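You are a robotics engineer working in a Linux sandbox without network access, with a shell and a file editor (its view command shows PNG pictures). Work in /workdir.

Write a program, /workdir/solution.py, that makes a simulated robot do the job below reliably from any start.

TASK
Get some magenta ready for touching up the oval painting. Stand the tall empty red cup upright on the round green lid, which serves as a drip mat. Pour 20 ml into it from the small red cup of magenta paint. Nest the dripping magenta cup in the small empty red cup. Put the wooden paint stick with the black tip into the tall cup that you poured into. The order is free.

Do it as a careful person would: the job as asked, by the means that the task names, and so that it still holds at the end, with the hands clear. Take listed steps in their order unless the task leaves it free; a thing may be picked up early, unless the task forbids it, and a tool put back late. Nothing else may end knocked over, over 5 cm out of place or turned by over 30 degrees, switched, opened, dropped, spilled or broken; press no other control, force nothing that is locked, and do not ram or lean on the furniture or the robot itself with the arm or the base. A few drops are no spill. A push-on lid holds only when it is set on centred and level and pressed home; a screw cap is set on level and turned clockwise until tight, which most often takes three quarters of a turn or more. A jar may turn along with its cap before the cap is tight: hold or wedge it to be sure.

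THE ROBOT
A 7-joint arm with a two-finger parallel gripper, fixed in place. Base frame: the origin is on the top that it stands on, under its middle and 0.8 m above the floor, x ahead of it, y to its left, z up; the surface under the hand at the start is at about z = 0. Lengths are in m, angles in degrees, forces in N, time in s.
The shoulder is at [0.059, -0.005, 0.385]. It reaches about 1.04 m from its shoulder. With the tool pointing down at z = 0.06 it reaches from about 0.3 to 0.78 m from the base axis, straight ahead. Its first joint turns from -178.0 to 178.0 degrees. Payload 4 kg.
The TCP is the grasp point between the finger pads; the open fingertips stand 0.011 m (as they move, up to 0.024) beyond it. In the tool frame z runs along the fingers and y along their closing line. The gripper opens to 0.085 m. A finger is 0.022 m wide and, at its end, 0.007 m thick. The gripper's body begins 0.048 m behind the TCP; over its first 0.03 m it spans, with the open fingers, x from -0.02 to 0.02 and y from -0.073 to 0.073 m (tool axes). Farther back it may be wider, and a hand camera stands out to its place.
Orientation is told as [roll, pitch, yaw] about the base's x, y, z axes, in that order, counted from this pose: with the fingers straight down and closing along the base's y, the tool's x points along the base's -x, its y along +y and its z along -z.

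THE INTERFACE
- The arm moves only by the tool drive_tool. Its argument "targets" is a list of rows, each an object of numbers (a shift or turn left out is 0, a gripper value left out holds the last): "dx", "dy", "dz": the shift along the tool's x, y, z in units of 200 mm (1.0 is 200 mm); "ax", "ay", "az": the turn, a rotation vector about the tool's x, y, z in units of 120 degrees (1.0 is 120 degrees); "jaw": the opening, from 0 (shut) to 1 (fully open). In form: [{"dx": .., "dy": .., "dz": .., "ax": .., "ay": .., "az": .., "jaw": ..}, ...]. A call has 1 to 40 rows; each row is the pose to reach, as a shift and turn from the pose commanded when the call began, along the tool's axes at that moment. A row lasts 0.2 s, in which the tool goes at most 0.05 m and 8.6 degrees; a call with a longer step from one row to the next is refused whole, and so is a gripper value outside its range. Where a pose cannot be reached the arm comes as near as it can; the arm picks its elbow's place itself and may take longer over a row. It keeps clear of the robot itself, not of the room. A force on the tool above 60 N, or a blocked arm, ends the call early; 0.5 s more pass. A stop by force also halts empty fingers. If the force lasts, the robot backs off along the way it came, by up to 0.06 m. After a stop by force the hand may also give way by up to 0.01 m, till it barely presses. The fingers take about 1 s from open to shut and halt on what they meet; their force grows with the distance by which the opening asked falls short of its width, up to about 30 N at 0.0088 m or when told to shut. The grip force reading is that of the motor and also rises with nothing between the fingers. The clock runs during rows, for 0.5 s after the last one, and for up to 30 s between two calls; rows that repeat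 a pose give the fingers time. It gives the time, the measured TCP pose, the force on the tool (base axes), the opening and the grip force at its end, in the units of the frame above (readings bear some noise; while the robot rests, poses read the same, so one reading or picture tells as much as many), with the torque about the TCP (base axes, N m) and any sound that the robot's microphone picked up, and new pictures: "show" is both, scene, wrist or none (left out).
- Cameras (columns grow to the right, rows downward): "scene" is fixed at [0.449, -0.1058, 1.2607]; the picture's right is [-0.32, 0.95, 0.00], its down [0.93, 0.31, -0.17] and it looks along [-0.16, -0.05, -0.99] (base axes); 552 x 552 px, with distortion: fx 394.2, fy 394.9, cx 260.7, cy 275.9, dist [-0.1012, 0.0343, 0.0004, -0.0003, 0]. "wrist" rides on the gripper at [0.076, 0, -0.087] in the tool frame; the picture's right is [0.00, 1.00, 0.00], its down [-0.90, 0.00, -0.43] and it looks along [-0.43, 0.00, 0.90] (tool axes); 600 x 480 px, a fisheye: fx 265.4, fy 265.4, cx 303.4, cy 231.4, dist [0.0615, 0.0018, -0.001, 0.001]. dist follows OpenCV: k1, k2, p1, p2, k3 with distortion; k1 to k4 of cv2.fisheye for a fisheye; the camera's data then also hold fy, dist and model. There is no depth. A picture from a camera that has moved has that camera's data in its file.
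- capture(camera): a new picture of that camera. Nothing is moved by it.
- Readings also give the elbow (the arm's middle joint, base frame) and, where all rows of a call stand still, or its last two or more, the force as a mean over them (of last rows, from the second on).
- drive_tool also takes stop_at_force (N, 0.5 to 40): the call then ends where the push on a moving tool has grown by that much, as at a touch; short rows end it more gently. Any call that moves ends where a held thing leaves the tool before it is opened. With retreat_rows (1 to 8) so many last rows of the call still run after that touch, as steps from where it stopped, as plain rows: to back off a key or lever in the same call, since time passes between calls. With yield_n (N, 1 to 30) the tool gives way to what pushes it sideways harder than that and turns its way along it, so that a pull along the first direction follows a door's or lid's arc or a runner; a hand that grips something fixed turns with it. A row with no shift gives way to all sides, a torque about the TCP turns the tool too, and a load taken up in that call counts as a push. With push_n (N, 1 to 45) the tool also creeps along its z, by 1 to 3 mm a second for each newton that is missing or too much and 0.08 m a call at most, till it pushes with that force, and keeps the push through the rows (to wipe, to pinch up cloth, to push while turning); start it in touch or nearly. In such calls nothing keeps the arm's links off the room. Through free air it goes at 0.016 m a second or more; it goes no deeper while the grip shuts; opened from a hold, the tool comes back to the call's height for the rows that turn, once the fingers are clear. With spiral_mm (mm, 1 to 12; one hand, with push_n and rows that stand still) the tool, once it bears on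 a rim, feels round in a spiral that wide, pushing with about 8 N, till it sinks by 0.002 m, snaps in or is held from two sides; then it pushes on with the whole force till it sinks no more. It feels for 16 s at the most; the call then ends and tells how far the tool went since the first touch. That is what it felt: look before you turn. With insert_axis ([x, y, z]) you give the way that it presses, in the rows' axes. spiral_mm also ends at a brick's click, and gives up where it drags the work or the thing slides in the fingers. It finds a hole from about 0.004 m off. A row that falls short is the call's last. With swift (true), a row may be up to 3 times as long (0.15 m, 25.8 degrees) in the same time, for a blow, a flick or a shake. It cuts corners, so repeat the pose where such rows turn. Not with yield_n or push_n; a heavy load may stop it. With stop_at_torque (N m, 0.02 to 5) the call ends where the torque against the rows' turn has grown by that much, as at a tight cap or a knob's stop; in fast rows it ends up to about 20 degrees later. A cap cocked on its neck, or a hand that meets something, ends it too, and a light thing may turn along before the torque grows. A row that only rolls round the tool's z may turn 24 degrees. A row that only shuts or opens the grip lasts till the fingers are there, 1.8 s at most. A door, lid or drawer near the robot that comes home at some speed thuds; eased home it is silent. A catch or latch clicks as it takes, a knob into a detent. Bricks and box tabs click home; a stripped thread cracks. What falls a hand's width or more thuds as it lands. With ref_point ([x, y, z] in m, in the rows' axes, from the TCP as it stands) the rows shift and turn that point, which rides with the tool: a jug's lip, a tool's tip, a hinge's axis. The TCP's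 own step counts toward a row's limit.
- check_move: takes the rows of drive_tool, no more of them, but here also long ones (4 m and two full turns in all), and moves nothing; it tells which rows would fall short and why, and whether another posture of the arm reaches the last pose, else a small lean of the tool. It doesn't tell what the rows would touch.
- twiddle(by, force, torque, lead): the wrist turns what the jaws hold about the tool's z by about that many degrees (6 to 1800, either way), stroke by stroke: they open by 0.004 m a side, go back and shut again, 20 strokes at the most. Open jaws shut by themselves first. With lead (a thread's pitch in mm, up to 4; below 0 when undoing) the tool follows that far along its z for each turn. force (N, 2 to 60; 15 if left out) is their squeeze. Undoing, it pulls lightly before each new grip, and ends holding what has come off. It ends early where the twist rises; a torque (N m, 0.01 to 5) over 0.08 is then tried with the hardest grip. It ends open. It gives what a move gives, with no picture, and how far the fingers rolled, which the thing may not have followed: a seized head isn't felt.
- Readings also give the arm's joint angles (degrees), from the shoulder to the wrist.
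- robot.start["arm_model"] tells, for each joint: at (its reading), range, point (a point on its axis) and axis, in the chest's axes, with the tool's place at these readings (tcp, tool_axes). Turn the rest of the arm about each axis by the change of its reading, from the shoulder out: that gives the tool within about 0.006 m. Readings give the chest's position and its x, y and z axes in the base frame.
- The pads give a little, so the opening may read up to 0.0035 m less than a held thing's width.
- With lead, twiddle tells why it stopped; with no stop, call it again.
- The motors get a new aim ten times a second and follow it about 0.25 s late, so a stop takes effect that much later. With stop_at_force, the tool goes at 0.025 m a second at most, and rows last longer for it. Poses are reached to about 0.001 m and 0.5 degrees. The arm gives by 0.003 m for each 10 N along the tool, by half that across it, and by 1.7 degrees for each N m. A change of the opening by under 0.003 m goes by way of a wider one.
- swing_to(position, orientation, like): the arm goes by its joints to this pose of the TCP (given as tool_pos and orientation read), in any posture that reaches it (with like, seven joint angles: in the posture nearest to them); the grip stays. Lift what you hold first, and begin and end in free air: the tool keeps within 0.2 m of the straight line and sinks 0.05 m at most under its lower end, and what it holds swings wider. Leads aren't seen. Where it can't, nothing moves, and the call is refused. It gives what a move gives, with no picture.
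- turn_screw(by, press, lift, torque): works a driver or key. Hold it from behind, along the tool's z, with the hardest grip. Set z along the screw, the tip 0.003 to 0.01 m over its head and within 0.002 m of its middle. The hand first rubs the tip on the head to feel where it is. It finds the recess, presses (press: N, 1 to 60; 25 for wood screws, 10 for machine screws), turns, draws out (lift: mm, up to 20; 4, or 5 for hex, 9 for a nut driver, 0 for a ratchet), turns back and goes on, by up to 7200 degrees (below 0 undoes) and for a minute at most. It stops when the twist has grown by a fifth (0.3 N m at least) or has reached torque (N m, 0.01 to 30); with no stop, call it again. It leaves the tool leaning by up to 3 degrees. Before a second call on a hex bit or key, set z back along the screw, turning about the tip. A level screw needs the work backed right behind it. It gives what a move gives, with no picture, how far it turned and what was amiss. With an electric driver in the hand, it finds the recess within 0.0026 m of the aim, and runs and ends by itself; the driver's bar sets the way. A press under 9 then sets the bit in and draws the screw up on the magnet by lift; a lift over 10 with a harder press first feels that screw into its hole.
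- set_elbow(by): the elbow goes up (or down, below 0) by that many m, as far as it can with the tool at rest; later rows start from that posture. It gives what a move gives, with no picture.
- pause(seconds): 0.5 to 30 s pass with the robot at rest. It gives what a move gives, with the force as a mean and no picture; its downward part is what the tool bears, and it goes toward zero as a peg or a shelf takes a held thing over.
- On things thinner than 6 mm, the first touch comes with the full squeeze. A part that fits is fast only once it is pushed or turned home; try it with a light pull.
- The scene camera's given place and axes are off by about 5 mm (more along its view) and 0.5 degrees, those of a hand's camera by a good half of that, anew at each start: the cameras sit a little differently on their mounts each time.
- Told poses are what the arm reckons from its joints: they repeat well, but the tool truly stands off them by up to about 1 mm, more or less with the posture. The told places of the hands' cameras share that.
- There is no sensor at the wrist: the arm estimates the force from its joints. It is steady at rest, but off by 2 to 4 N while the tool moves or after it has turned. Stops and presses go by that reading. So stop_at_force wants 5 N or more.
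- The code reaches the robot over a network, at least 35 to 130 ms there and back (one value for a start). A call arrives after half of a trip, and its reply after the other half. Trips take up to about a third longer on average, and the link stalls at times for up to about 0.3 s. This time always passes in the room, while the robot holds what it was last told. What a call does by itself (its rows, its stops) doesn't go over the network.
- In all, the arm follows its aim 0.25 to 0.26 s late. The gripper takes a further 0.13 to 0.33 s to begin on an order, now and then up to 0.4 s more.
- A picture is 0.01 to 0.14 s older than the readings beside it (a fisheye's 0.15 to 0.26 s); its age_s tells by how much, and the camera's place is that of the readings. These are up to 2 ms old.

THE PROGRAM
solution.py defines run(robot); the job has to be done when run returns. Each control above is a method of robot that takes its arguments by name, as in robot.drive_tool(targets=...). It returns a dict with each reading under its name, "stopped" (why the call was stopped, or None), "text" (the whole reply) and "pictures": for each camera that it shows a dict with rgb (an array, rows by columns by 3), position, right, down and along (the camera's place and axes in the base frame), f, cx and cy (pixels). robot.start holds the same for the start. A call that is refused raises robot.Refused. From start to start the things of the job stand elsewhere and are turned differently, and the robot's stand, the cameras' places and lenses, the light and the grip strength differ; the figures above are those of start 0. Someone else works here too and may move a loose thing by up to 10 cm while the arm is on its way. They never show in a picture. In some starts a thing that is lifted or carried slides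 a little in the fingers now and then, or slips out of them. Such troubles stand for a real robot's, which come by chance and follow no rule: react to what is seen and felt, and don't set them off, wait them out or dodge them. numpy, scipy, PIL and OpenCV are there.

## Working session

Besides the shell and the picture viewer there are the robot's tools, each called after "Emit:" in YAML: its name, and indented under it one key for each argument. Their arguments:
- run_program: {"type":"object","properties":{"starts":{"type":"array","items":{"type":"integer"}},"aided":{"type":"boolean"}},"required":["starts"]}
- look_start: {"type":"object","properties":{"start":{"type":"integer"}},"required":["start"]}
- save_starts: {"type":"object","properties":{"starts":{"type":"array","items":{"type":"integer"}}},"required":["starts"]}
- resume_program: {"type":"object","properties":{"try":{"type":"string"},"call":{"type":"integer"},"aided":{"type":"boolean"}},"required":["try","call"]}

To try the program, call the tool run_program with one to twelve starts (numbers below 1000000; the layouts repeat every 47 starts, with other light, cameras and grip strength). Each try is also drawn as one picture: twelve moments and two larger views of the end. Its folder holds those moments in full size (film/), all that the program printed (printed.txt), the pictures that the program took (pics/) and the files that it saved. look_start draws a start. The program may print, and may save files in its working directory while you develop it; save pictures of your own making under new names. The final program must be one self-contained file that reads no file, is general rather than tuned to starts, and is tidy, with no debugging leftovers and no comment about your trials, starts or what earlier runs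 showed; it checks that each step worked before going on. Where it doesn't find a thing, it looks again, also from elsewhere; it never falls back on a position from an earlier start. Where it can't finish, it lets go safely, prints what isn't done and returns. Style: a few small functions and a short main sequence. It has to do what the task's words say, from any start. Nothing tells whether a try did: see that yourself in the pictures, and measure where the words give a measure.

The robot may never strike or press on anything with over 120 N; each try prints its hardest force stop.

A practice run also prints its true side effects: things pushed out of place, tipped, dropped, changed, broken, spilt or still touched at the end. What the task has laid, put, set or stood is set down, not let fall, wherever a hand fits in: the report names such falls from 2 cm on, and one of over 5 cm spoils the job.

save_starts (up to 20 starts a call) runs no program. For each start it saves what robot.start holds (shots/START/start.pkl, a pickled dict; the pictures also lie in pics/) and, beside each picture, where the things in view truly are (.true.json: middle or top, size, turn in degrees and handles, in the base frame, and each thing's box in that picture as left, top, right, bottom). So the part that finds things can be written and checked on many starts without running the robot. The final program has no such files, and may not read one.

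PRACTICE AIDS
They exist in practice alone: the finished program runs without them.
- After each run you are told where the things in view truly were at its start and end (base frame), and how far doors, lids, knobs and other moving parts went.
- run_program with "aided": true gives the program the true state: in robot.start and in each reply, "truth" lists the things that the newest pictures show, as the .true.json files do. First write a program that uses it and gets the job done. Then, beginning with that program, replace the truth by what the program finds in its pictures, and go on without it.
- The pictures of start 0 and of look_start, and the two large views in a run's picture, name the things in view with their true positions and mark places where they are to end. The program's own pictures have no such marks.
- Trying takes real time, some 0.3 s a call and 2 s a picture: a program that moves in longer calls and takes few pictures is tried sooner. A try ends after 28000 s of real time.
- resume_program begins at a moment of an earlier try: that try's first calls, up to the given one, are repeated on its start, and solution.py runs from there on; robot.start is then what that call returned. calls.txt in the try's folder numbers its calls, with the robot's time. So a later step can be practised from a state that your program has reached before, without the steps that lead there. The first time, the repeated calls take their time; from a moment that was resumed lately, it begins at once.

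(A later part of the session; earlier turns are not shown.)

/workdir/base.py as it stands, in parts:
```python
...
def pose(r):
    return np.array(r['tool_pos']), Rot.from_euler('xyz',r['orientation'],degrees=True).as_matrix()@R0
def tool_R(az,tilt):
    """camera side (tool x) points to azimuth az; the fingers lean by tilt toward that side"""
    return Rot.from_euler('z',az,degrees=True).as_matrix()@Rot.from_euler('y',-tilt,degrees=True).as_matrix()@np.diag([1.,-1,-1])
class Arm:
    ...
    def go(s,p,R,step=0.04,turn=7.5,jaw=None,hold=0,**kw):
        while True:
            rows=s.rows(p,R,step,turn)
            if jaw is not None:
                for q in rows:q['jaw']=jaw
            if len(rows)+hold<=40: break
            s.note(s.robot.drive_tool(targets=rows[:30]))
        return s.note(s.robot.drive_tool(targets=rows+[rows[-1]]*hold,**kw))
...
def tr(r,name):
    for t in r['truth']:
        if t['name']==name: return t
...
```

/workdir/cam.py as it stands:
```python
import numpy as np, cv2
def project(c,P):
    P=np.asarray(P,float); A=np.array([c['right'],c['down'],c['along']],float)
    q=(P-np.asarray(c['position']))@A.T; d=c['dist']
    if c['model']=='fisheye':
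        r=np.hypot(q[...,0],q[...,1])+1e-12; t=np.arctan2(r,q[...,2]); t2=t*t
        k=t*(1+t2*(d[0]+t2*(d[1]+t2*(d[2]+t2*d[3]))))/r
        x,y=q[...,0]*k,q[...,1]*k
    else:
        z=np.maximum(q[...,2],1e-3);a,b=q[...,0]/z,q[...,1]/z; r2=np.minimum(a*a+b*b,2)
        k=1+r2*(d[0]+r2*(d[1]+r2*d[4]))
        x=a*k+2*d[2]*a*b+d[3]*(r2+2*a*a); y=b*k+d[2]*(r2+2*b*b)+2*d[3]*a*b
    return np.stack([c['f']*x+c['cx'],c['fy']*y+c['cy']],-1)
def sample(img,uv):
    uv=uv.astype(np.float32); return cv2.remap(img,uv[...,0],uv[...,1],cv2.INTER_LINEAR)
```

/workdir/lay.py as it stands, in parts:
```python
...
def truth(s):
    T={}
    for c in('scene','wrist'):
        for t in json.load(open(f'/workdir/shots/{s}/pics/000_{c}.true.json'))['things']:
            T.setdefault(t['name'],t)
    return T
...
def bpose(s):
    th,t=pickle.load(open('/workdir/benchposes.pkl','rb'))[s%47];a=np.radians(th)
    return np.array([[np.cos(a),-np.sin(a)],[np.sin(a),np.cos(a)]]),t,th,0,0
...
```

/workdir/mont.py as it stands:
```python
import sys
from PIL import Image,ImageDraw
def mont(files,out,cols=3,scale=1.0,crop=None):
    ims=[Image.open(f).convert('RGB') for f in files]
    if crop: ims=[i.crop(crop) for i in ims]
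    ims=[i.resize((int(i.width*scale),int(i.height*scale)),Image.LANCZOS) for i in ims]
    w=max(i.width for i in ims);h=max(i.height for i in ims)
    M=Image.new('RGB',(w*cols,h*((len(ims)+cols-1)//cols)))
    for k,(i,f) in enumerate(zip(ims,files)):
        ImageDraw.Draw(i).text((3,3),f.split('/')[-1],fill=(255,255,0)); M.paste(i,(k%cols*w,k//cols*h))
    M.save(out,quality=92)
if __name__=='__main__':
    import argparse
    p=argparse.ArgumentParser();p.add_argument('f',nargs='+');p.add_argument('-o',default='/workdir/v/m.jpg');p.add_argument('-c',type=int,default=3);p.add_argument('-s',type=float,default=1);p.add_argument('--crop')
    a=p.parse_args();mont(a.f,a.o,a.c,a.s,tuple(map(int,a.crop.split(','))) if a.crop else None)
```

```bash
cd /workdir && head -12 runs/016_start73/printed.txt; head -12 runs/016_start197/printed.txt
python3 mont.py runs/016_start73/film.png -c 1 -s 0.8
```

```text
== 0 0 0 touch dz 0.0002 [-0.1, -0.8, 1.8]
grip rel [35. -0. 24.] z [0.0, 0.002] tilt 0 yaw -45.0 0.0 31.8 Fz 5.5 [] 
up rel [36. -0. 33.] z [0.0, 0.002] tilt 0 yaw -45.0 0.0 31.1 Fz 1.5 []  3: the held thing left th
== 0 0 0.015 touch dz 0.0000 [0.0, 0.4, 1.2]
grip rel [35.  0. 25.] z [0.0, 0.002] tilt 0 yaw -45.0 0.0147 0.0 Fz 4.6 [] 
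up rel [35.  1. 73.] z [0.0, 0.002] tilt 0 yaw -45.0 0.0147 0.0 Fz 0.5 [] 
shaken rel [36.  0. 75.] z [0.0, 0.002] tilt 0 yaw -45.0 0.0147 0.2 Fz 1.1 [] 
== 0 0.0007 0.015 touch dz 0.0002 [-0.6, 0.0, 0.8]
grip rel [35.  0. 25.] z [0.0, 0.002] tilt 0 yaw -45.0 0.0147 0.3 Fz 3.1 [] 
up rel [35.  0. 73.] z [0.0, 0.002] tilt 0 yaw -45.0 0.0147 0.1 Fz -1.2 [] 
shaken rel [36.  2. 75.] z [0.0, 0.002] tilt 0 yaw -45.0 0.0147 0.0 Fz 1.8 [] 
== 15 0 0.015 touch dz 0.0003 [0.4, 0.2, 0.1]
== 0 0 0 touch dz -0.0003 [0.5, -0.3, 0.3]
grip rel [34. -1. 24.] z [0.0, 0.002] tilt 0 yaw 142.0 0.0 10.9 Fz 3.0 [] 
up rel [35.  0. 36.] z [0.0, 0.002] tilt 0 yaw 142.0 0.0 15.4 Fz 1.6 []  3: the held thing left th
== 0 0 0.015 touch dz -0.0003 [0.2, 0.7, 0.4]
grip rel [34.  0. 24.] z [0.0, 0.002] tilt 0 yaw 142.0 0.0152 1.0 Fz 3.2 [] 
up rel [34. -1. 72.] z [0.0, 0.002] tilt 0 yaw 142.0 0.0148 0.1 Fz 1.6 [] 
shaken rel [33.  0. 74.] z [0.0, 0.002] tilt 0 yaw 142.0 0.0148 0.1 Fz 2.9 [] 
== 0 0.0007 0.015 touch dz -0.0002 [-0.8, -0.1, -1.2]
grip rel [34.  1. 24.] z [0.0, 0.002] tilt 0 yaw 142.0 0.0152 0.3 Fz -0.3 [] 
up rel [33.  0. 73.] z [0.0, 0.002] tilt 0 yaw 142.0 0.0148 0.1 Fz -2.0 [] 
shaken rel [35.  1. 74.] z [0.0, 0.002] tilt 0 yaw 142.0 0.0148 0.0 Fz -2.7 [] 
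== 15 0 0.015 touch dz -0.0003 [-0.6, 0.5, -0.2]
```

View /workdir/v/m.jpg

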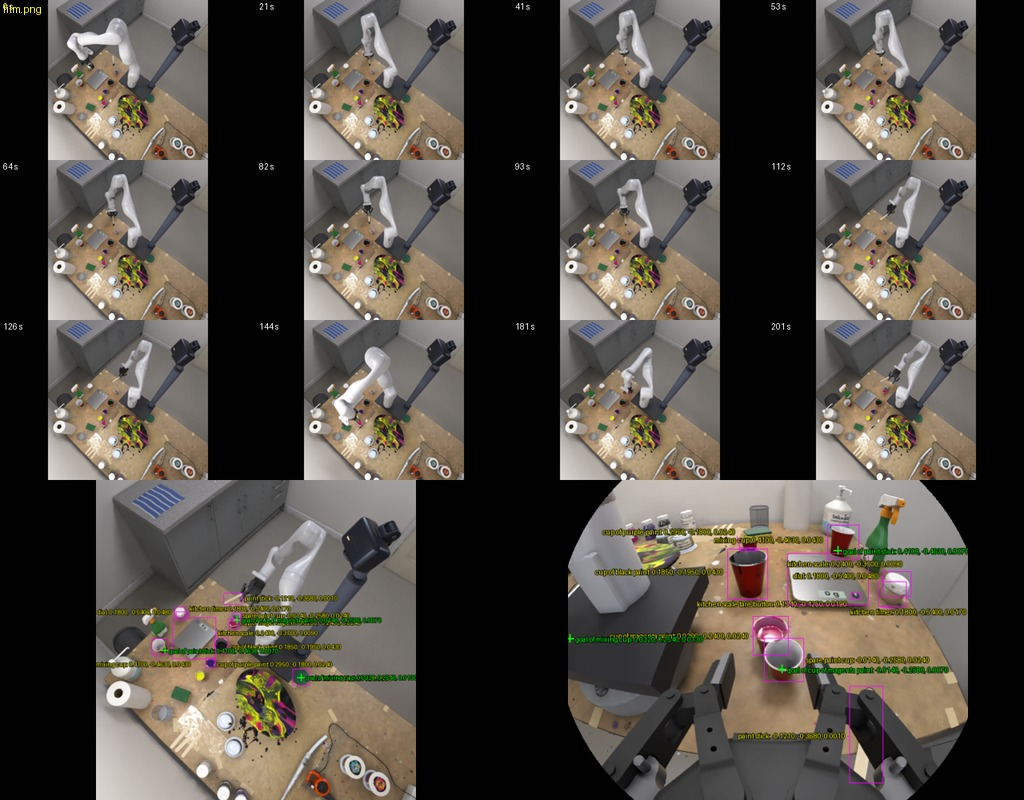

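```bash
cd /workdir && tail -22 runs/016_start73/calls.txt | cut -c1-150; cat > probe9.py <<'EOF'
def run(robot):
    a=Arm(robot)
    M='cup of magenta paint';S='spare paint cup'
    def log(tag): print(tag,a.r['t'],a.r['tool_pos'],[(tr(a.r,n) or {}).get('centre') for n in(M,S)],a.r['wrist_force'])
    log('start');R=tool_R(0,0)
    sp=np.array(tr(a.r,S)['centre'])*[1,1,0];rel=pose(a.r)[0]-np.array(tr(a.r,M)['centre'])
    p0=pose(a.r)[0]
    for k in (1,2,3,4): a.go(p0+(sp+rel+Z*.085-p0)*k/4,R,step=.02);log('down')
    for z in(.075,.065,.055,.045): a.go(sp+rel+Z*z,R,step=.01);log(z)
EOF
cat base.py kin.py probe9.py > solution.py
```

```text
77 147.3 s drive_tool
78 148.7 s drive_tool
79 150.9 s drive_tool
80 156.2 s drive_tool
81 157.3 s drive_tool
82 158.3 s drive_tool
83 160.9 s drive_tool
84 163.9 s drive_tool
85 170.7 s drive_tool
86 178.1 s drive_tool
87 179.2 s drive_tool
88 181.3 s drive_tool
89 182.4 s drive_tool
90 184.0 s drive_tool
91 185.0 s drive_tool
92 186.6 s drive_tool
93 187.7 s drive_tool
94 189.4 s drive_tool
95 191.2 s drive_tool
96 192.8 s drive_tool
97 194.2 s drive_tool
98 200.6 s drive_tool
```

```bash
cd /workdir && ls runs/016_start73/pics | grep png; sed -n 72,78p runs/016_start73/calls.txt
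```

```text
000_scene.png
000_wrist.png
003_wrist.png
097_wrist.png
101_wrist.png
123_wrist.png
72 134.8 s drive_tool
73 135.8 s drive_tool
74 137.3 s drive_tool
75 144.4 s swing_to
76 146.0 s drive_tool
77 147.3 s drive_tool
78 148.7 s drive_tool
```

Emit:
resume_program:
  try: "016_start73"
  call: 80
  aided: true

```text
start 73: the program ran to its end; ended at 165 s after 8 calls; force stops 0; side effects: cup magenta is still touched; picture: runs/017_start73/film.png
truly, at the start (base frame, m): mixing cup middle [0.41, -0.463, 0.043], turned 25.0 degrees; tub lid middle [0.032, 0.254, 0.005], turned -64.0 degrees; cup of magenta paint middle [0.397, -0.103, 0.024], turned -22.0 degrees; spare paint cup middle [0.03, -0.241, 0.024], turned -38.0 degrees; paint stick middle [-0.075, -0.39, 0.001], turned -46.0 degrees; small spray bottle trigger middle [0.299, -0.55, 0.18], turned to -0.0 degrees (shut 0.0, open 20.0); small spray bottle middle [0.33, -0.55, 0.112], turned 0.0 degrees; kitchen scale middle [0.24, -0.37, 0.009], turned -90.0 degrees; kitchen scale tare button middle [0.154, -0.425, 0.019], slid to -0.0 (shut 0.0, open 0.002); dial middle [0.18, -0.54, 0.048], turned to 0.0 degrees (shut 0.0, open 355.0); cup of black paint middle [0.185, -0.195, 0.043], turned -90.0 degrees; kitchen timer middle [0.18, -0.54, 0.017], turned -80.0 degrees; cup of purple paint middle [0.295, -0.18, 0.024], turned -159.0 degrees; cup of yellow paint middle [0.385, -0.175, 0.024], turned -160.0 degrees; medium pump middle [0.6, -0.51, 0.196], slid to -0.0 (shut 0.0, open 0.013)
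truly, at the end (base frame, m): mixing cup middle [0.41, -0.463, 0.043], turned 25.0 degrees; tub lid middle [0.032, 0.254, 0.005], turned -64.0 degrees; cup of magenta paint middle [0.029, -0.242, 0.05], turned -22.0 degrees; spare paint cup middle [0.029, -0.242, 0.024], turned -37.0 degrees; paint stick middle [-0.121, -0.368, 0.001], turned 71.0 degrees; cup of black paint middle [0.185, -0.195, 0.043], turned -90.0 degrees; kitchen scale tare button middle [0.154, -0.425, 0.019], slid to -0.0 (shut 0.0, open 0.002); kitchen scale middle [0.24, -0.37, 0.009], turned -90.0 degrees; cup of purple paint middle [0.295, -0.18, 0.024], turned -159.0 degrees; dial middle [0.18, -0.54, 0.048], turned to 0.0 degrees (shut 0.0, open 355.0); kitchen timer middle [0.18, -0.54, 0.017], turned -80.0 degrees; cup of yellow paint middle [0.385, -0.175, 0.024], turned -160.0 degrees; small spray bottle middle [0.33, -0.55, 0.112], turned 0.0 degrees
truly, parts that move: small spray bottle trigger turns from 0 (shut) to 20 (open) degrees: -0 at the start, -0 to -0 on the way, -0 at the end; kitchen scale tare button slides from 0 (shut) to 2 (open) mm: -0 at the start, -0 to -0 on the way, -0 at the end; dial turns from 0 (shut) to 355 (open) degrees: 0 at the start, 0 to 0 on the way, 0 at the end; medium pump slides from 0 (shut) to 13 (open) mm: -0 at the start, -0 to -0 on the way, -0 at the end
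start 156.2 [0.1755, -0.177, 0.1734] [[0.176, -0.177, 0.139], [0.03, -0.241, 0.024]] [-3.0, -2.3, -3.6]
down 157.3 [0.1638, -0.1835, 0.1695] [[0.164, -0.184, 0.135], [0.03, -0.241, 0.024]] [-3.1, -0.1, -2.5]
down 158.3 [0.1494, -0.1919, 0.1643] [[0.15, -0.192, 0.13], [0.03, -0.241, 0.024]] [-2.4, -0.4, -3.4]
down 159.3 [0.1252, -0.2047, 0.156] [[0.125, -0.205, 0.122], [0.03, -0.241, 0.024]] [-2.3, 1.2, -2.1]
down 161.2 [0.0297, -0.2406, 0.1191] [[0.03, -0.241, 0.085], [0.03, -0.241, 0.024]] [-2.7, -0.8, -4.7]
0.075 162.0 [0.0297, -0.2412, 0.1098] [[0.029, -0.242, 0.075], [0.03, -0.241, 0.024]] [-2.6, -1.5, -2.2]
0.065 163.0 [0.0295, -0.2415, 0.0995] [[0.029, -0.242, 0.065], [0.03, -0.241, 0.024]] [-1.5, -1.2, -2.5]
0.055 164.0 [0.03, -0.2405, 0.0886] [[0.03, -0.241, 0.054], [0.03, -0.241, 0.024]] [-3.7, -0.4, -1.5]
0.045 164.8 [0.0291, -0.2421, 0.0839] [[0.029, -0.242, 0.05], [0.029, -0.242, 0.024]] [-3.4, -1.8, 7.9]
```

```bash
cd /workdir && cat > t1.py <<'EOF'
import pickle,numpy as np,cv2
from cam import *;from lay import *
ims=[]
for s in (9,14,10,35):
    st=pickle.load(open(f'shots/{s}/start.pkl','rb'));T=truth(s);R,t,th,_,_=bpose(s)
    c=st['pictures']['wrist' if s in(9,) else 'scene']
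    u=np.arange(-.27,.27,.001);X,Y=np.meshgrid(u,u);a=np.radians(165+th);A=np.array([[np.cos(a),-np.sin(a)],[np.sin(a),np.cos(a)]])
    P=np.stack([X,Y],-1)@A.T+R@[0.682,-0.273]+t
    im=sample(c['rgb'],project(c,np.dstack([P,X*0+.066]))).copy()
    cv2.ellipse(im,(270,270),(193,125),0,0,360,(0,255,255),1);ims.append(im)
cv2.imwrite('v/m.jpg',np.vstack([np.hstack(ims[:2]),np.hstack(ims[2:])])[...,::-1])
ph=np.linspace(0,2*np.pi,2000);a=np.radians(165);A=np.array([[np.cos(a),-np.sin(a)],[np.sin(a),np.cos(a)]])
E=np.c_[.1935*np.cos(ph),.125*np.sin(ph)]
def sd(p):
    q=(p-[0.682,-0.273])@A;d=np.linalg.norm(E-q,axis=1).min();return -d if (q[0]/.1935)**2+(q[1]/.125)**2<1 else d
for s in range(47):
    T=truth(s);R,t,th,_,_=bpose(s);st=pickle.load(open(f'shots/{s}/start.pkl','rb'));o=[]
    for n in('mixing cup','tub lid','cup of magenta paint','spare paint cup','paint stick'):
        if n not in T: o.append('%-20s'%'   -');continue
        p=np.array(T[n]['centre'][:2]);b=R.T@(p-t);d=sd(b)
        if n=='paint stick':
            y=np.radians(T[n]['yaw']+90-th);d=sd(b-.06*np.array([np.cos(y),np.sin(y)]))
        o.append('%4.2f@%4.0f %-10s'%(np.hypot(*p),np.degrees(np.arctan2(p[1],p[0])),'e%.0f'%(d*1e3) if d<.07 else ''))
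    print('%2d %4d'%(s,th),*[x[:15] for x in o],np.round(st['joint angles']).astype(int).tolist())
EOF
python3 t1.py
```

```text
 0    0 0.50@ -87       0.73@   4       0.49@ -19 e55   0.31@ -13       0.46@  -7       [-14, 27, 30, 77, -14, 79, -136]
 1  135 0.70@  -2       0.47@ -59       0.63@ -10       0.51@ -22 e13   0.60@ -53       [-49, 25, 4, 89, -2, 65, -127]
 2 -180 0.95@  31       0.41@  -4       0.66@  29       0.54@  13       0.76@   6       [32, 24, 56, 90, -20, 77, -154]
 3  135 0.85@ -13       0.44@ -56       0.57@   2       0.60@ -40       0.44@ -44       [24, 21, 53, 86, -17, 82, -150]
 4  135 0.91@ -18       0.47@ -47       0.60@ -13 e69   0.65@ -36       0.70@ -42       [-3, 15, 32, 92, -8, 76, -143]
 5  135 0.95@ -19       0.32@ -44       0.67@  -5       0.46@ -45       0.59@ -54       [54, 41, 91, 101, -42, 82, -136]
 6  135 0.93@ -18       0.51@ -51       0.76@   3       0.45@ -35       0.71@ -51       [-13, 31, -50, 81, 24, 79, 142]
 7  135 0.84@ -12       0.43@ -19 e42   0.61@   7       0.61@ -38       0.37@ -50       [-53, 18, 5, 94, -2, 68, -122]
 8  135 0.90@ -14       0.37@ -54       0.55@  -6 e56   0.41@ -30 e70   0.64@ -44       [128, -48, 76, 92, 47, 98, 131]
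 9    0 0.50@ -76       0.73@   1       0.60@ -42       0.50@ -27 e50   0.56@  -0       [-11, 30, 28, 86, -15, 68, -139]
10   90 0.49@   4       0.75@  91       0.51@  65 e38   0.56@  73 e6    0.44@  78       [-8, 21, -48, 91, 16, 75, 138]
11  135 0.89@ -17       0.44@ -52       0.69@  -1       0.49@ -21 e44   0.39@ -28 e17   [-26, 22, -56, 95, 18, 73, 147]
12  135 0.86@ -11       0.35@ -36       0.74@   6       0.48@ -28       0.66@ -47       [0, 17, 35, 94, -10, 72, -143]
13    0 0.50@ -87       0.74@   6       0.55@ -30 e22   0.59@ -39       0.44@ -13       [-15, 29, 26, 83, -13, 71, -138]
14  135 0.88@ -15       0.27@ -66       0.52@ -17 e50   0.60@ -37       0.62@ -49       [-47, 23, 4, 88, -2, 69, -129]
15  135 0.93@ -14       0.38@ -31 e70   0.68@   5       0.53@ -18 e67   0.54@ -49       [12, 28, 46, 80, -20, 81, -146]
16  135 0.96@ -11       0.34@ -55       0.80@ -13       0.43@ -23 e31   0.47@ -37       [-30, 28, -54, 97, 24, 67, 150]
17  135 0.91@ -13       0.50@ -51       0.43@ -24 e34   0.31@ -27 e49   0.68@ -48       [-20, 23, -51, 98, 19, 68, 144]
18  135 0.95@ -11       0.36@ -57       0.53@ -19 e65   0.65@  -1       0.50@ -46       [-26, 27, 20, 76, -9, 79, -134]
19  135 0.98@ -21       0.41@ -53       0.68@  -4       0.59@ -11 e55   0.69@ -44       [17, 18, 53, 93, -14, 77, -143]
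20  135 0.94@ -16       0.49@ -45       0.52@ -30       0.66@ -10       0.72@ -45       [20, 28, 57, 95, -25, 70, -138]
21  135 0.85@ -15       0.28@ -46       0.49@ -16       0.37@ -29       0.73@ -50       [-26, 32, -53, 85, 26, 76, 150]
22  135 0.95@ -18       0.51@ -56       0.62@   1       0.61@ -43       0.55@ -28       [-4, 30, -42, 72, 20, 85, 145]
23  135 0.93@ -11       0.32@ -57       0.71@   0       0.49@ -51       0.61@ -59       [-68, 27, 2, 88, -1, 65, -110]
24  135 0.96@  -9       0.48@ -40       0.57@ -27       0.70@ -40       0.78@ -48       [-9, 22, -46, 101, 17, 65, 138]
25    0 0.41@ -76       0.72@  -1       0.60@ -42       0.51@ -25 e30   0.37@ -12       [-70, 18, 4, 82, -1, 80, -106]
26   90 0.62@ -48       0.26@  83       0.41@ -15       0.24@ -83       0.40@-101       [-13, 30, 27, 85, -14, 69, -138]
27  135 0.89@ -15       0.39@ -32       0.58@ -11       0.61@ -41       0.39@ -57       [-44, 17, 7, 91, -2, 72, -128]
28  135 0.90@  -7       0.52@ -19 e62   0.65@  -1       0.62@ -36       0.64@ -50       [-15, 28, 27, 82, -13, 73, -138]
29  135 0.85@ -11       0.49@ -56       0.51@ -16 e37   0.44@ -29       0.66@ -43       [-67, 19, 7, 85, -2, 76, -106]
30  135 0.92@ -14       0.48@ -50       0.54@ -22 e44   0.39@ -35 e32   0.64@ -53       [-22, 24, -61, 91, 22, 77, 138]
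31  135 0.96@ -11       0.48@ -53       0.62@ -14       0.41@ -33       0.65@ -43       [-56, 13, 6, 97, -1, 70, -119]
32    0 0.56@ -75       0.76@   1       0.53@ -38       0.28@ -20       0.50@  12       [20, 17, 44, 95, -12, 73, -153]
33  135 0.89@ -11       0.44@ -47       0.53@  -9 e44   0.46@ -27 e69   0.69@ -42       [-34, 46, -69, 81, 43, 81, 144]
34  135 0.98@ -14       0.41@ -64       0.70@  -4       0.54@ -16 e33   0.69@ -51       [10, 27, 44, 88, -19, 73, -144]
35   90 0.93@ -60       0.31@ -62 e24   0.54@ -40       0.39@ -79       0.59@ -91       [-86, 17, 4, 94, -1, 69, -89]
36    0 0.45@ -90       0.69@  -3       0.53@ -18 e23   0.43@ -29       0.42@  -2       [31, 20, 55, 88, -16, 81, -155]
37  135 0.95@ -20       0.38@ -22 e12   0.70@   2       0.54@ -12 e56   0.48@ -58       [-66, 28, 3, 85, -1, 68, -111]
38  135 1.02@ -17       0.33@ -41       0.56@ -14       0.46@ -18 e12   0.51@ -47       [-4, 14, 30, 90, -7, 78, -145]
39  135 0.89@ -15       0.41@ -43       0.58@ -15       0.49@ -14 e11   0.67@ -51       [-24, 36, -54, 81, 29, 78, 149]
40  135 0.95@ -10       0.36@ -44       0.77@   1       0.56@ -37       0.82@ -44       [-51, 20, 5, 90, -2, 70, -124]
41  135 0.93@ -21       0.23@ -68       0.66@  -9       0.51@ -54       0.86@ -50       [-20, 37, -55, 81, 30, 78, 144]
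42  135 0.96@ -19       0.32@ -50       0.58@ -15       0.60@ -46       0.61@ -61       [24, 13, 57, 94, -11, 79, -146]
43  135 0.88@ -14       0.39@ -41       0.54@ -26       0.40@ -25 e34   0.63@ -47       [-18, 27, 28, 76, -13, 80, -134]
44  135 0.90@ -16       0.31@ -39       0.42@ -18 e32   0.59@ -43       0.50@ -46       [-22, 36, -55, 81, 30, 78, 147]
45  135 0.85@ -12       0.30@ -30       0.64@   6       0.57@ -35       0.61@ -46       [-65, 15, 6, 90, -2, 76, -109]
46  135 0.92@  -9       0.43@ -33       0.52@ -10 e34   0.49@ -48       0.60@ -44       [21, 31, 50, 82, -24, 78, -150]
```

View /workdir/v/m.jpg

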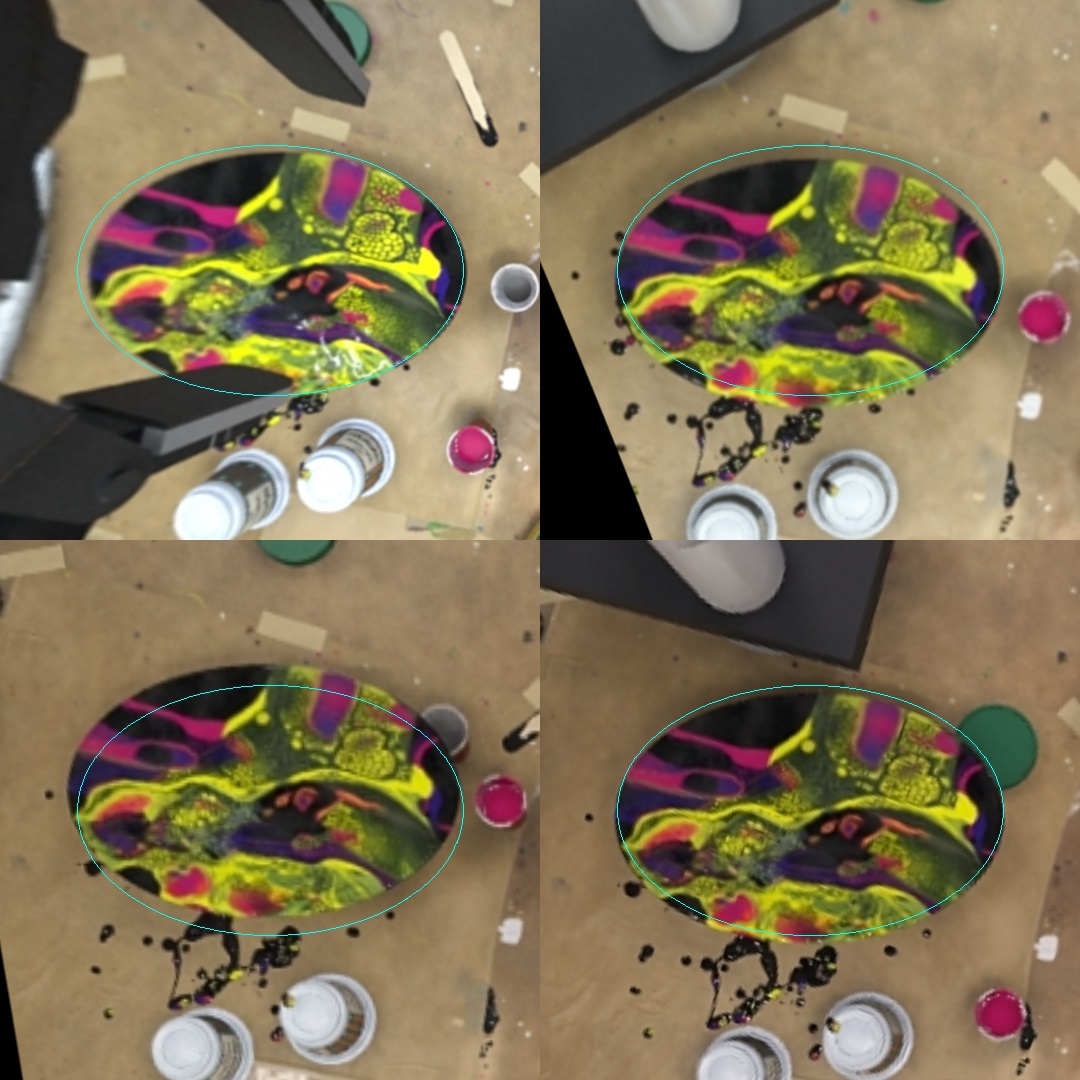

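```bash
mkdir -p /workdir/src && cd /workdir
cat > src/a_geometry.py <<'EOF'
"""Stand the tall cup on the lid, pour 20 ml of magenta into it, nest the magenta cup, add the stick.

Poses are 4x4 matrices in the base frame, lengths are in metres and angles in degrees.
"""
from collections import namedtuple

import cv2
import numpy as np
from numpy.linalg import inv, norm
from scipy import ndimage, optimize, spatial
from scipy.spatial.transform import Rotation

Cup = namedtuple("Cup", "radius foot height")
TALL_CUP = Cup(radius=0.036, foot=0.024, height=0.085)
SMALL_CUP = Cup(radius=0.024, foot=0.016, height=0.048)

SHOULDER = np.array([0.06, 0.0, 0.385])
UPPER_ARM, FOREARM, HAND_LENGTH = 0.4208, 0.3143, 0.31
MAX_GAP = 0.085


class Trouble(Exception):
    """A step did not go as planned; the message says how."""


# ---------------------------------------------------------------- poses

def shift(x=0.0, y=0.0, z=0.0):
    x, y, z = np.broadcast_arrays(x, y, z)
    pose = np.tile(np.eye(4), x.shape + (1, 1))
    pose[..., :3, 3] = np.stack([x, y, z], -1)
    return pose


def twist(vector):
    """The turn by a rotation vector."""
    vector = np.asarray(vector, float)
    pose = shift(np.zeros(vector.shape[:-1]))
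    turns = Rotation.from_rotvec(vector.reshape(-1, 3), degrees=True)
    pose[..., :3, :3] = turns.as_matrix().reshape(vector.shape + (3,))
    return pose


def yaw(angle):
    return twist(np.multiply.outer(angle, [0, 0, 1]))


def pitch(angle):
    """Tips the z axis toward the x axis."""
    return twist(np.multiply.outer(angle, [0, 1, 0]))


def lean(angle):
    """The hand pointing down with its camera toward +x, the fingers leaning that way by angle."""
    return pitch(-np.asarray(angle)) @ np.diag([1.0, -1, -1, 1])


def place(pose):
    return pose[..., :3, 3]


def turn_of(pose):
    vectors = Rotation.from_matrix(pose[..., :3, :3].reshape(-1, 3, 3)).as_rotvec(degrees=True)
    return vectors.reshape(pose.shape[:-2] + (3,))


def apply(pose, points):
    return points @ np.swapaxes(pose[..., :3, :3], -1, -2) + place(pose)[..., None, :]


def bearing(vector):
    return np.degrees(np.arctan2(vector[..., 1], vector[..., 0]))


def wrap(angle):
    return (angle + 180) % 360 - 180


def heading(pose):
    """Where the camera's side of the hand faces."""
    return bearing(pose[..., :3, 1]) + 90


def ring(radius, z=0.0, count=36):
    angle = np.linspace(0, 2 * np.pi, count, endpoint=False)
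    x, y, z = np.broadcast_arrays(np.multiply.outer(radius, np.cos(angle)),
                                  np.multiply.outer(radius, np.sin(angle)), np.asarray(z)[..., None])
    return np.stack([x, y, z], -1)


def blend(a, b, part):
    part = np.asarray(part)[..., None]
    pose = a @ twist(part * turn_of(inv(a) @ b))
    pose[..., :3, 3] = place(a) + part * (place(b) - place(a))
    return pose


def resample(path, parts):
    """The poses at these parts (0 to 1) of a path's length."""
    marks = np.r_[0, np.cumsum(row_counts(path))]
    index = np.interp(parts * marks[-1], marks, np.arange(len(path)))
    leg = np.minimum(index.astype(int), len(path) - 2)
    return blend(path[leg], path[leg + 1], index - leg)


def row_counts(path):
    """How many rows each leg of a path takes at full speed."""
    legs = inv(path[:-1]) @ path[1:]
    return np.maximum(norm(place(legs), axis=-1) / 0.048, norm(turn_of(legs), axis=-1) / 8.3) + 1e-6
EOF
cat > src/b_arm.py <<'EOF'


# ---------------------------------------------------------------- the arm

def arm_posture(pose):
    """Wrist and elbow for this tool pose with the elbow up, and the wrist's bend."""
    wrist = place(pose) - HAND_LENGTH * pose[..., :3, 2]
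    span = norm(wrist - SHOULDER, axis=-1, keepdims=True)
    along = (wrist - SHOULDER) / span
    up = [0, 0, 1] - along[..., 2:] * along
    part = (UPPER_ARM ** 2 - FOREARM ** 2 + span ** 2) / (2 * span)
    rise = np.sqrt(np.maximum(UPPER_ARM ** 2 - part ** 2, 0))
    elbow = SHOULDER + part * along + rise * up / norm(up, axis=-1, keepdims=True)
    cosine = np.sum((wrist - elbow) * pose[..., :3, 2], -1) / norm(wrist - elbow, axis=-1)
    return wrist, elbow, np.degrees(np.arccos(np.clip(cosine, -1, 1)))


def swivel(pose):
    """How far the camera is turned from facing away from the shoulder."""
    return wrap(heading(pose) - bearing(arm_posture(pose)[0] - SHOULDER))


def within_reach(pose):
    """The pose, moved toward or away from the shoulder if the arm would be too folded or stretched."""
    out = yaw(bearing(place(pose) - SHOULDER))
    wrist = np.einsum("...ji,...j->...i", out[..., :3, :3], arm_posture(pose)[0] - SHOULDER)
    across = wrist[..., 1] ** 2 + wrist[..., 2] ** 2
    near, far = (np.sqrt(np.maximum(span ** 2 - across, 0.15 ** 2)) for span in (0.29, 0.715))
    return out @ shift(np.clip(wrist[..., 0], near, far) - wrist[..., 0]) @ inv(out) @ pose


def arc(start, goal, height, extra_turn=0):
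    """A path that rises to a height, swings round the shoulder and sinks to the goal."""
    part = np.linspace(0, 1, 16)
    ends = np.array([start, goal])
    offsets = place(ends) - SHOULDER
    radius = np.interp(part, [0, 1], norm(offsets[:, :2], axis=1))
    angle = np.radians(np.interp(part, [0, 1], bearing(offsets)))
    facing = bearing(offsets) + wrap(heading(ends) - bearing(offsets)) + [0, extra_turn]
    attitudes = yaw(-facing) @ shift(*-place(ends).T) @ ends
    z = np.maximum(np.interp(part, [0, 1], place(ends)[:, 2]), height)
    over = (shift(SHOULDER[0] + radius * np.cos(angle), SHOULDER[1] + radius * np.sin(angle), z)
            @ yaw(np.interp(part, [0, 1], facing)) @ blend(*attitudes, part))
    over = within_reach(over)
    climb = np.linspace(0, 1, 6)
    return np.concatenate([blend(start, over[0], climb[:-1]), over, blend(over[-1], goal, climb[1:])])


class Arm:
    """Drives the robot along paths of tool poses."""

    def __init__(self, robot):
        self.robot = robot
        self.note(robot.start)

    def note(self, reply):
        self.reply = reply
        self.gap = reply["finger_gap"]
        self.pose = shift(*reply["tool_pos"])
        turn = Rotation.from_euler("xyz", reply["orientation"], degrees=True)
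        self.pose[:3, :3] = turn.as_matrix() @ np.diag([-1, 1, -1])

    def rows(self, path):
        steps = inv(self.pose) @ path
        values = np.c_[place(steps) / 0.2, turn_of(steps) / 120]
        return [dict(zip(("dx", "dy", "dz", "ax", "ay", "az"), row)) for row in values.tolist()]

    def can_follow(self, path):
        path = np.array([self.pose, *path])
        count = int(np.clip(row_counts(path).sum() / 1.5, 2, 40))
        try:
            reply = self.robot.check_move(targets=self.rows(resample(path, np.linspace(0, 1, count + 1)[1:])))
        except self.robot.Refused:
            return False
        return "fall short" not in reply["text"]

    def follow(self, path, speed=1.0, **options):
        """Moves through the poses, easing in and out; says whether a force limit ended the move."""
        path = np.array([self.pose, *path])
        length = row_counts(path).sum()
        legs = int(np.ceil(length / min(28 * speed, 19)))
        count = int(np.ceil(length / legs / speed / 0.8)) + 1
        pace = np.minimum(np.minimum(np.arange(1, count + 1), np.arange(count, 0, -1)), count / 5)
        parts = np.r_[np.cumsum(pace) / pace.sum(), 1]
        for leg in range(legs):
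            poses = resample(path, (leg + parts) / legs)
            self.note(self.robot.drive_tool(targets=self.rows(poses), **options))
            stopped = self.reply["stopped"]
            if stopped and "stop_at_force" in options and "as was asked" in stopped:
                return True
            error = inv(self.pose) @ poses[-1]
            if stopped or norm(place(error)) > 0.006 or norm(turn_of(error)) > 3:
                raise Trouble(stopped or "the arm fell short of its aim")
        return False

    def set_gap(self, gap):
        self.note(self.robot.drive_tool(targets=[{"jaw": min(gap / MAX_GAP, 1.0)}] * 2))

    def unwind(self):
        """Brings the empty hand, camera outward, into the posture that leaves the joints most room."""
        here = bearing(place(self.pose) - SHOULDER)
        for angle in np.clip([here, here + 30, here - 30, 0], -80, 80).tolist():
            position = place(shift(*SHOULDER[:2]) @ yaw(angle) @ shift(0.46, 0, 0.37))
            try:
                return self.note(self.robot.swing_to(position=position.tolist(), orientation=[0, 0, wrap(angle + 180)],
                                                     like=[-angle, 22, 0, 85, 0, 73, 0]))
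            except self.robot.Refused:
                continue
EOF
python3 - <<'EOF'
import pickle,numpy as np
for s in (1,23,35,0):
    st=pickle.load(open(f'/workdir/shots/{s}/start.pkl','rb'));p=st['tool_pos'];print(p,np.degrees(np.arctan2(p[1],p[0]-.06)),st['orientation'],st['joint angles'],st['chest position'],st['arm_model']['axis'][0],st['arm_model']['point'][:2])
EOF
```

```text
[0.3532, -0.3621, 0.3252] -51.00217880025872 [0.0, 0.0, 0.0] [-48.6, 25.2, 3.8, 89.4, -1.8, 65.4, -127.2] [0.0001, -0.0002, 0.3849] [0.0, 0.0, 1.0] [[0.06, 0.0, -0.1283], [0.056, -0.0036, 0.0]]
[0.2291, -0.4446, 0.3195] -69.1760942750764 [0.0, 0.0, 0.0] [-67.8, 26.8, 2.3, 87.9, -1.1, 65.3, -109.6] [-0.0001, -0.0001, 0.3848] [0.0, 0.0, 1.0] [[0.06, 0.0, -0.1283], [0.055, -0.002, 0.0]]
[0.0647, -0.4172, 0.3619] -89.35455711310725 [0.1, 0.0, 0.1] [-86.4, 17.2, 4.1, 94.3, -1.3, 68.6, -89.1] [-0.0, -0.0001, 0.3847] [0.0, 0.0, 1.0] [[0.06, 0.0, -0.1283], [0.0546, -0.0003, 0.0]]
[0.4741, -0.2658, 0.384] -32.6953481473531 [0.0, -0.1, 0.0] [-14.3, 27.4, 30.2, 77.4, -13.7, 78.6, -135.7] [0.0, 0.0001, 0.3847] [0.0, 0.0, 1.0] [[0.06, 0.0, -0.1283], [0.0587, -0.0052, 0.0]]
```

```bash
cd /workdir && sed -i 's/like=\[-angle, 22/like=[angle, 22/' src/b_arm.py && cat > p_survey.py <<'EOF'

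import pickle
def run(robot):
    arm=Arm(robot);pics=[];T={t['name']:t for t in robot.start['truth']}
    def snap(tag):
        r=robot.capture(camera='wrist');p=r['pictures']['wrist']
        for t in r['truth']: T.setdefault(t['name'],t)
        pics.append(dict(p,pose=arm.pose.copy(),gap=arm.gap,tag=tag,q=arm.reply['joint angles']))
    def goto(goal,tag):
        path=arc(arm.pose,goal,0.3)
        if not arm.can_follow(path): print('cannot',tag);return
        try: arm.follow(path)
        except Trouble as e: print(tag,e,arm.reply['joint angles']);return
        snap(tag)
    arm.unwind()
    q=arm.reply['joint angles']
    if abs(q[2])>12 or abs(q[6])>15: print('unwound',q)
    at=lambda a,r,z,t: shift(*SHOULDER[:2])@yaw(a)@shift(r,0,z)@lean(t)
    for a in(-80,-40,0,40,80): goto(at(a,.3,.36,0),'in%d'%a)
    for a in(80,40,0,-40,-80): goto(at(a,.5,.36,30),'out%d'%a)
    for n in('mixing cup','cup of magenta paint','spare paint cup','paint stick','tub lid'):
        c=np.array(T[n]['centre'])-SHOULDER;r=norm(c[:2])
        tilt=np.interp(r,[.35,.7,.9],[5,25,45])
        goto(within_reach(at(bearing(c),r-.07,.28,tilt)),n)
    pickle.dump((pics,T),open('pics.pkl','wb'))
EOF
cat src/a_geometry.py src/b_arm.py p_survey.py > solution.py && python3 -c "import solution"
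```

```text
(no output)
```

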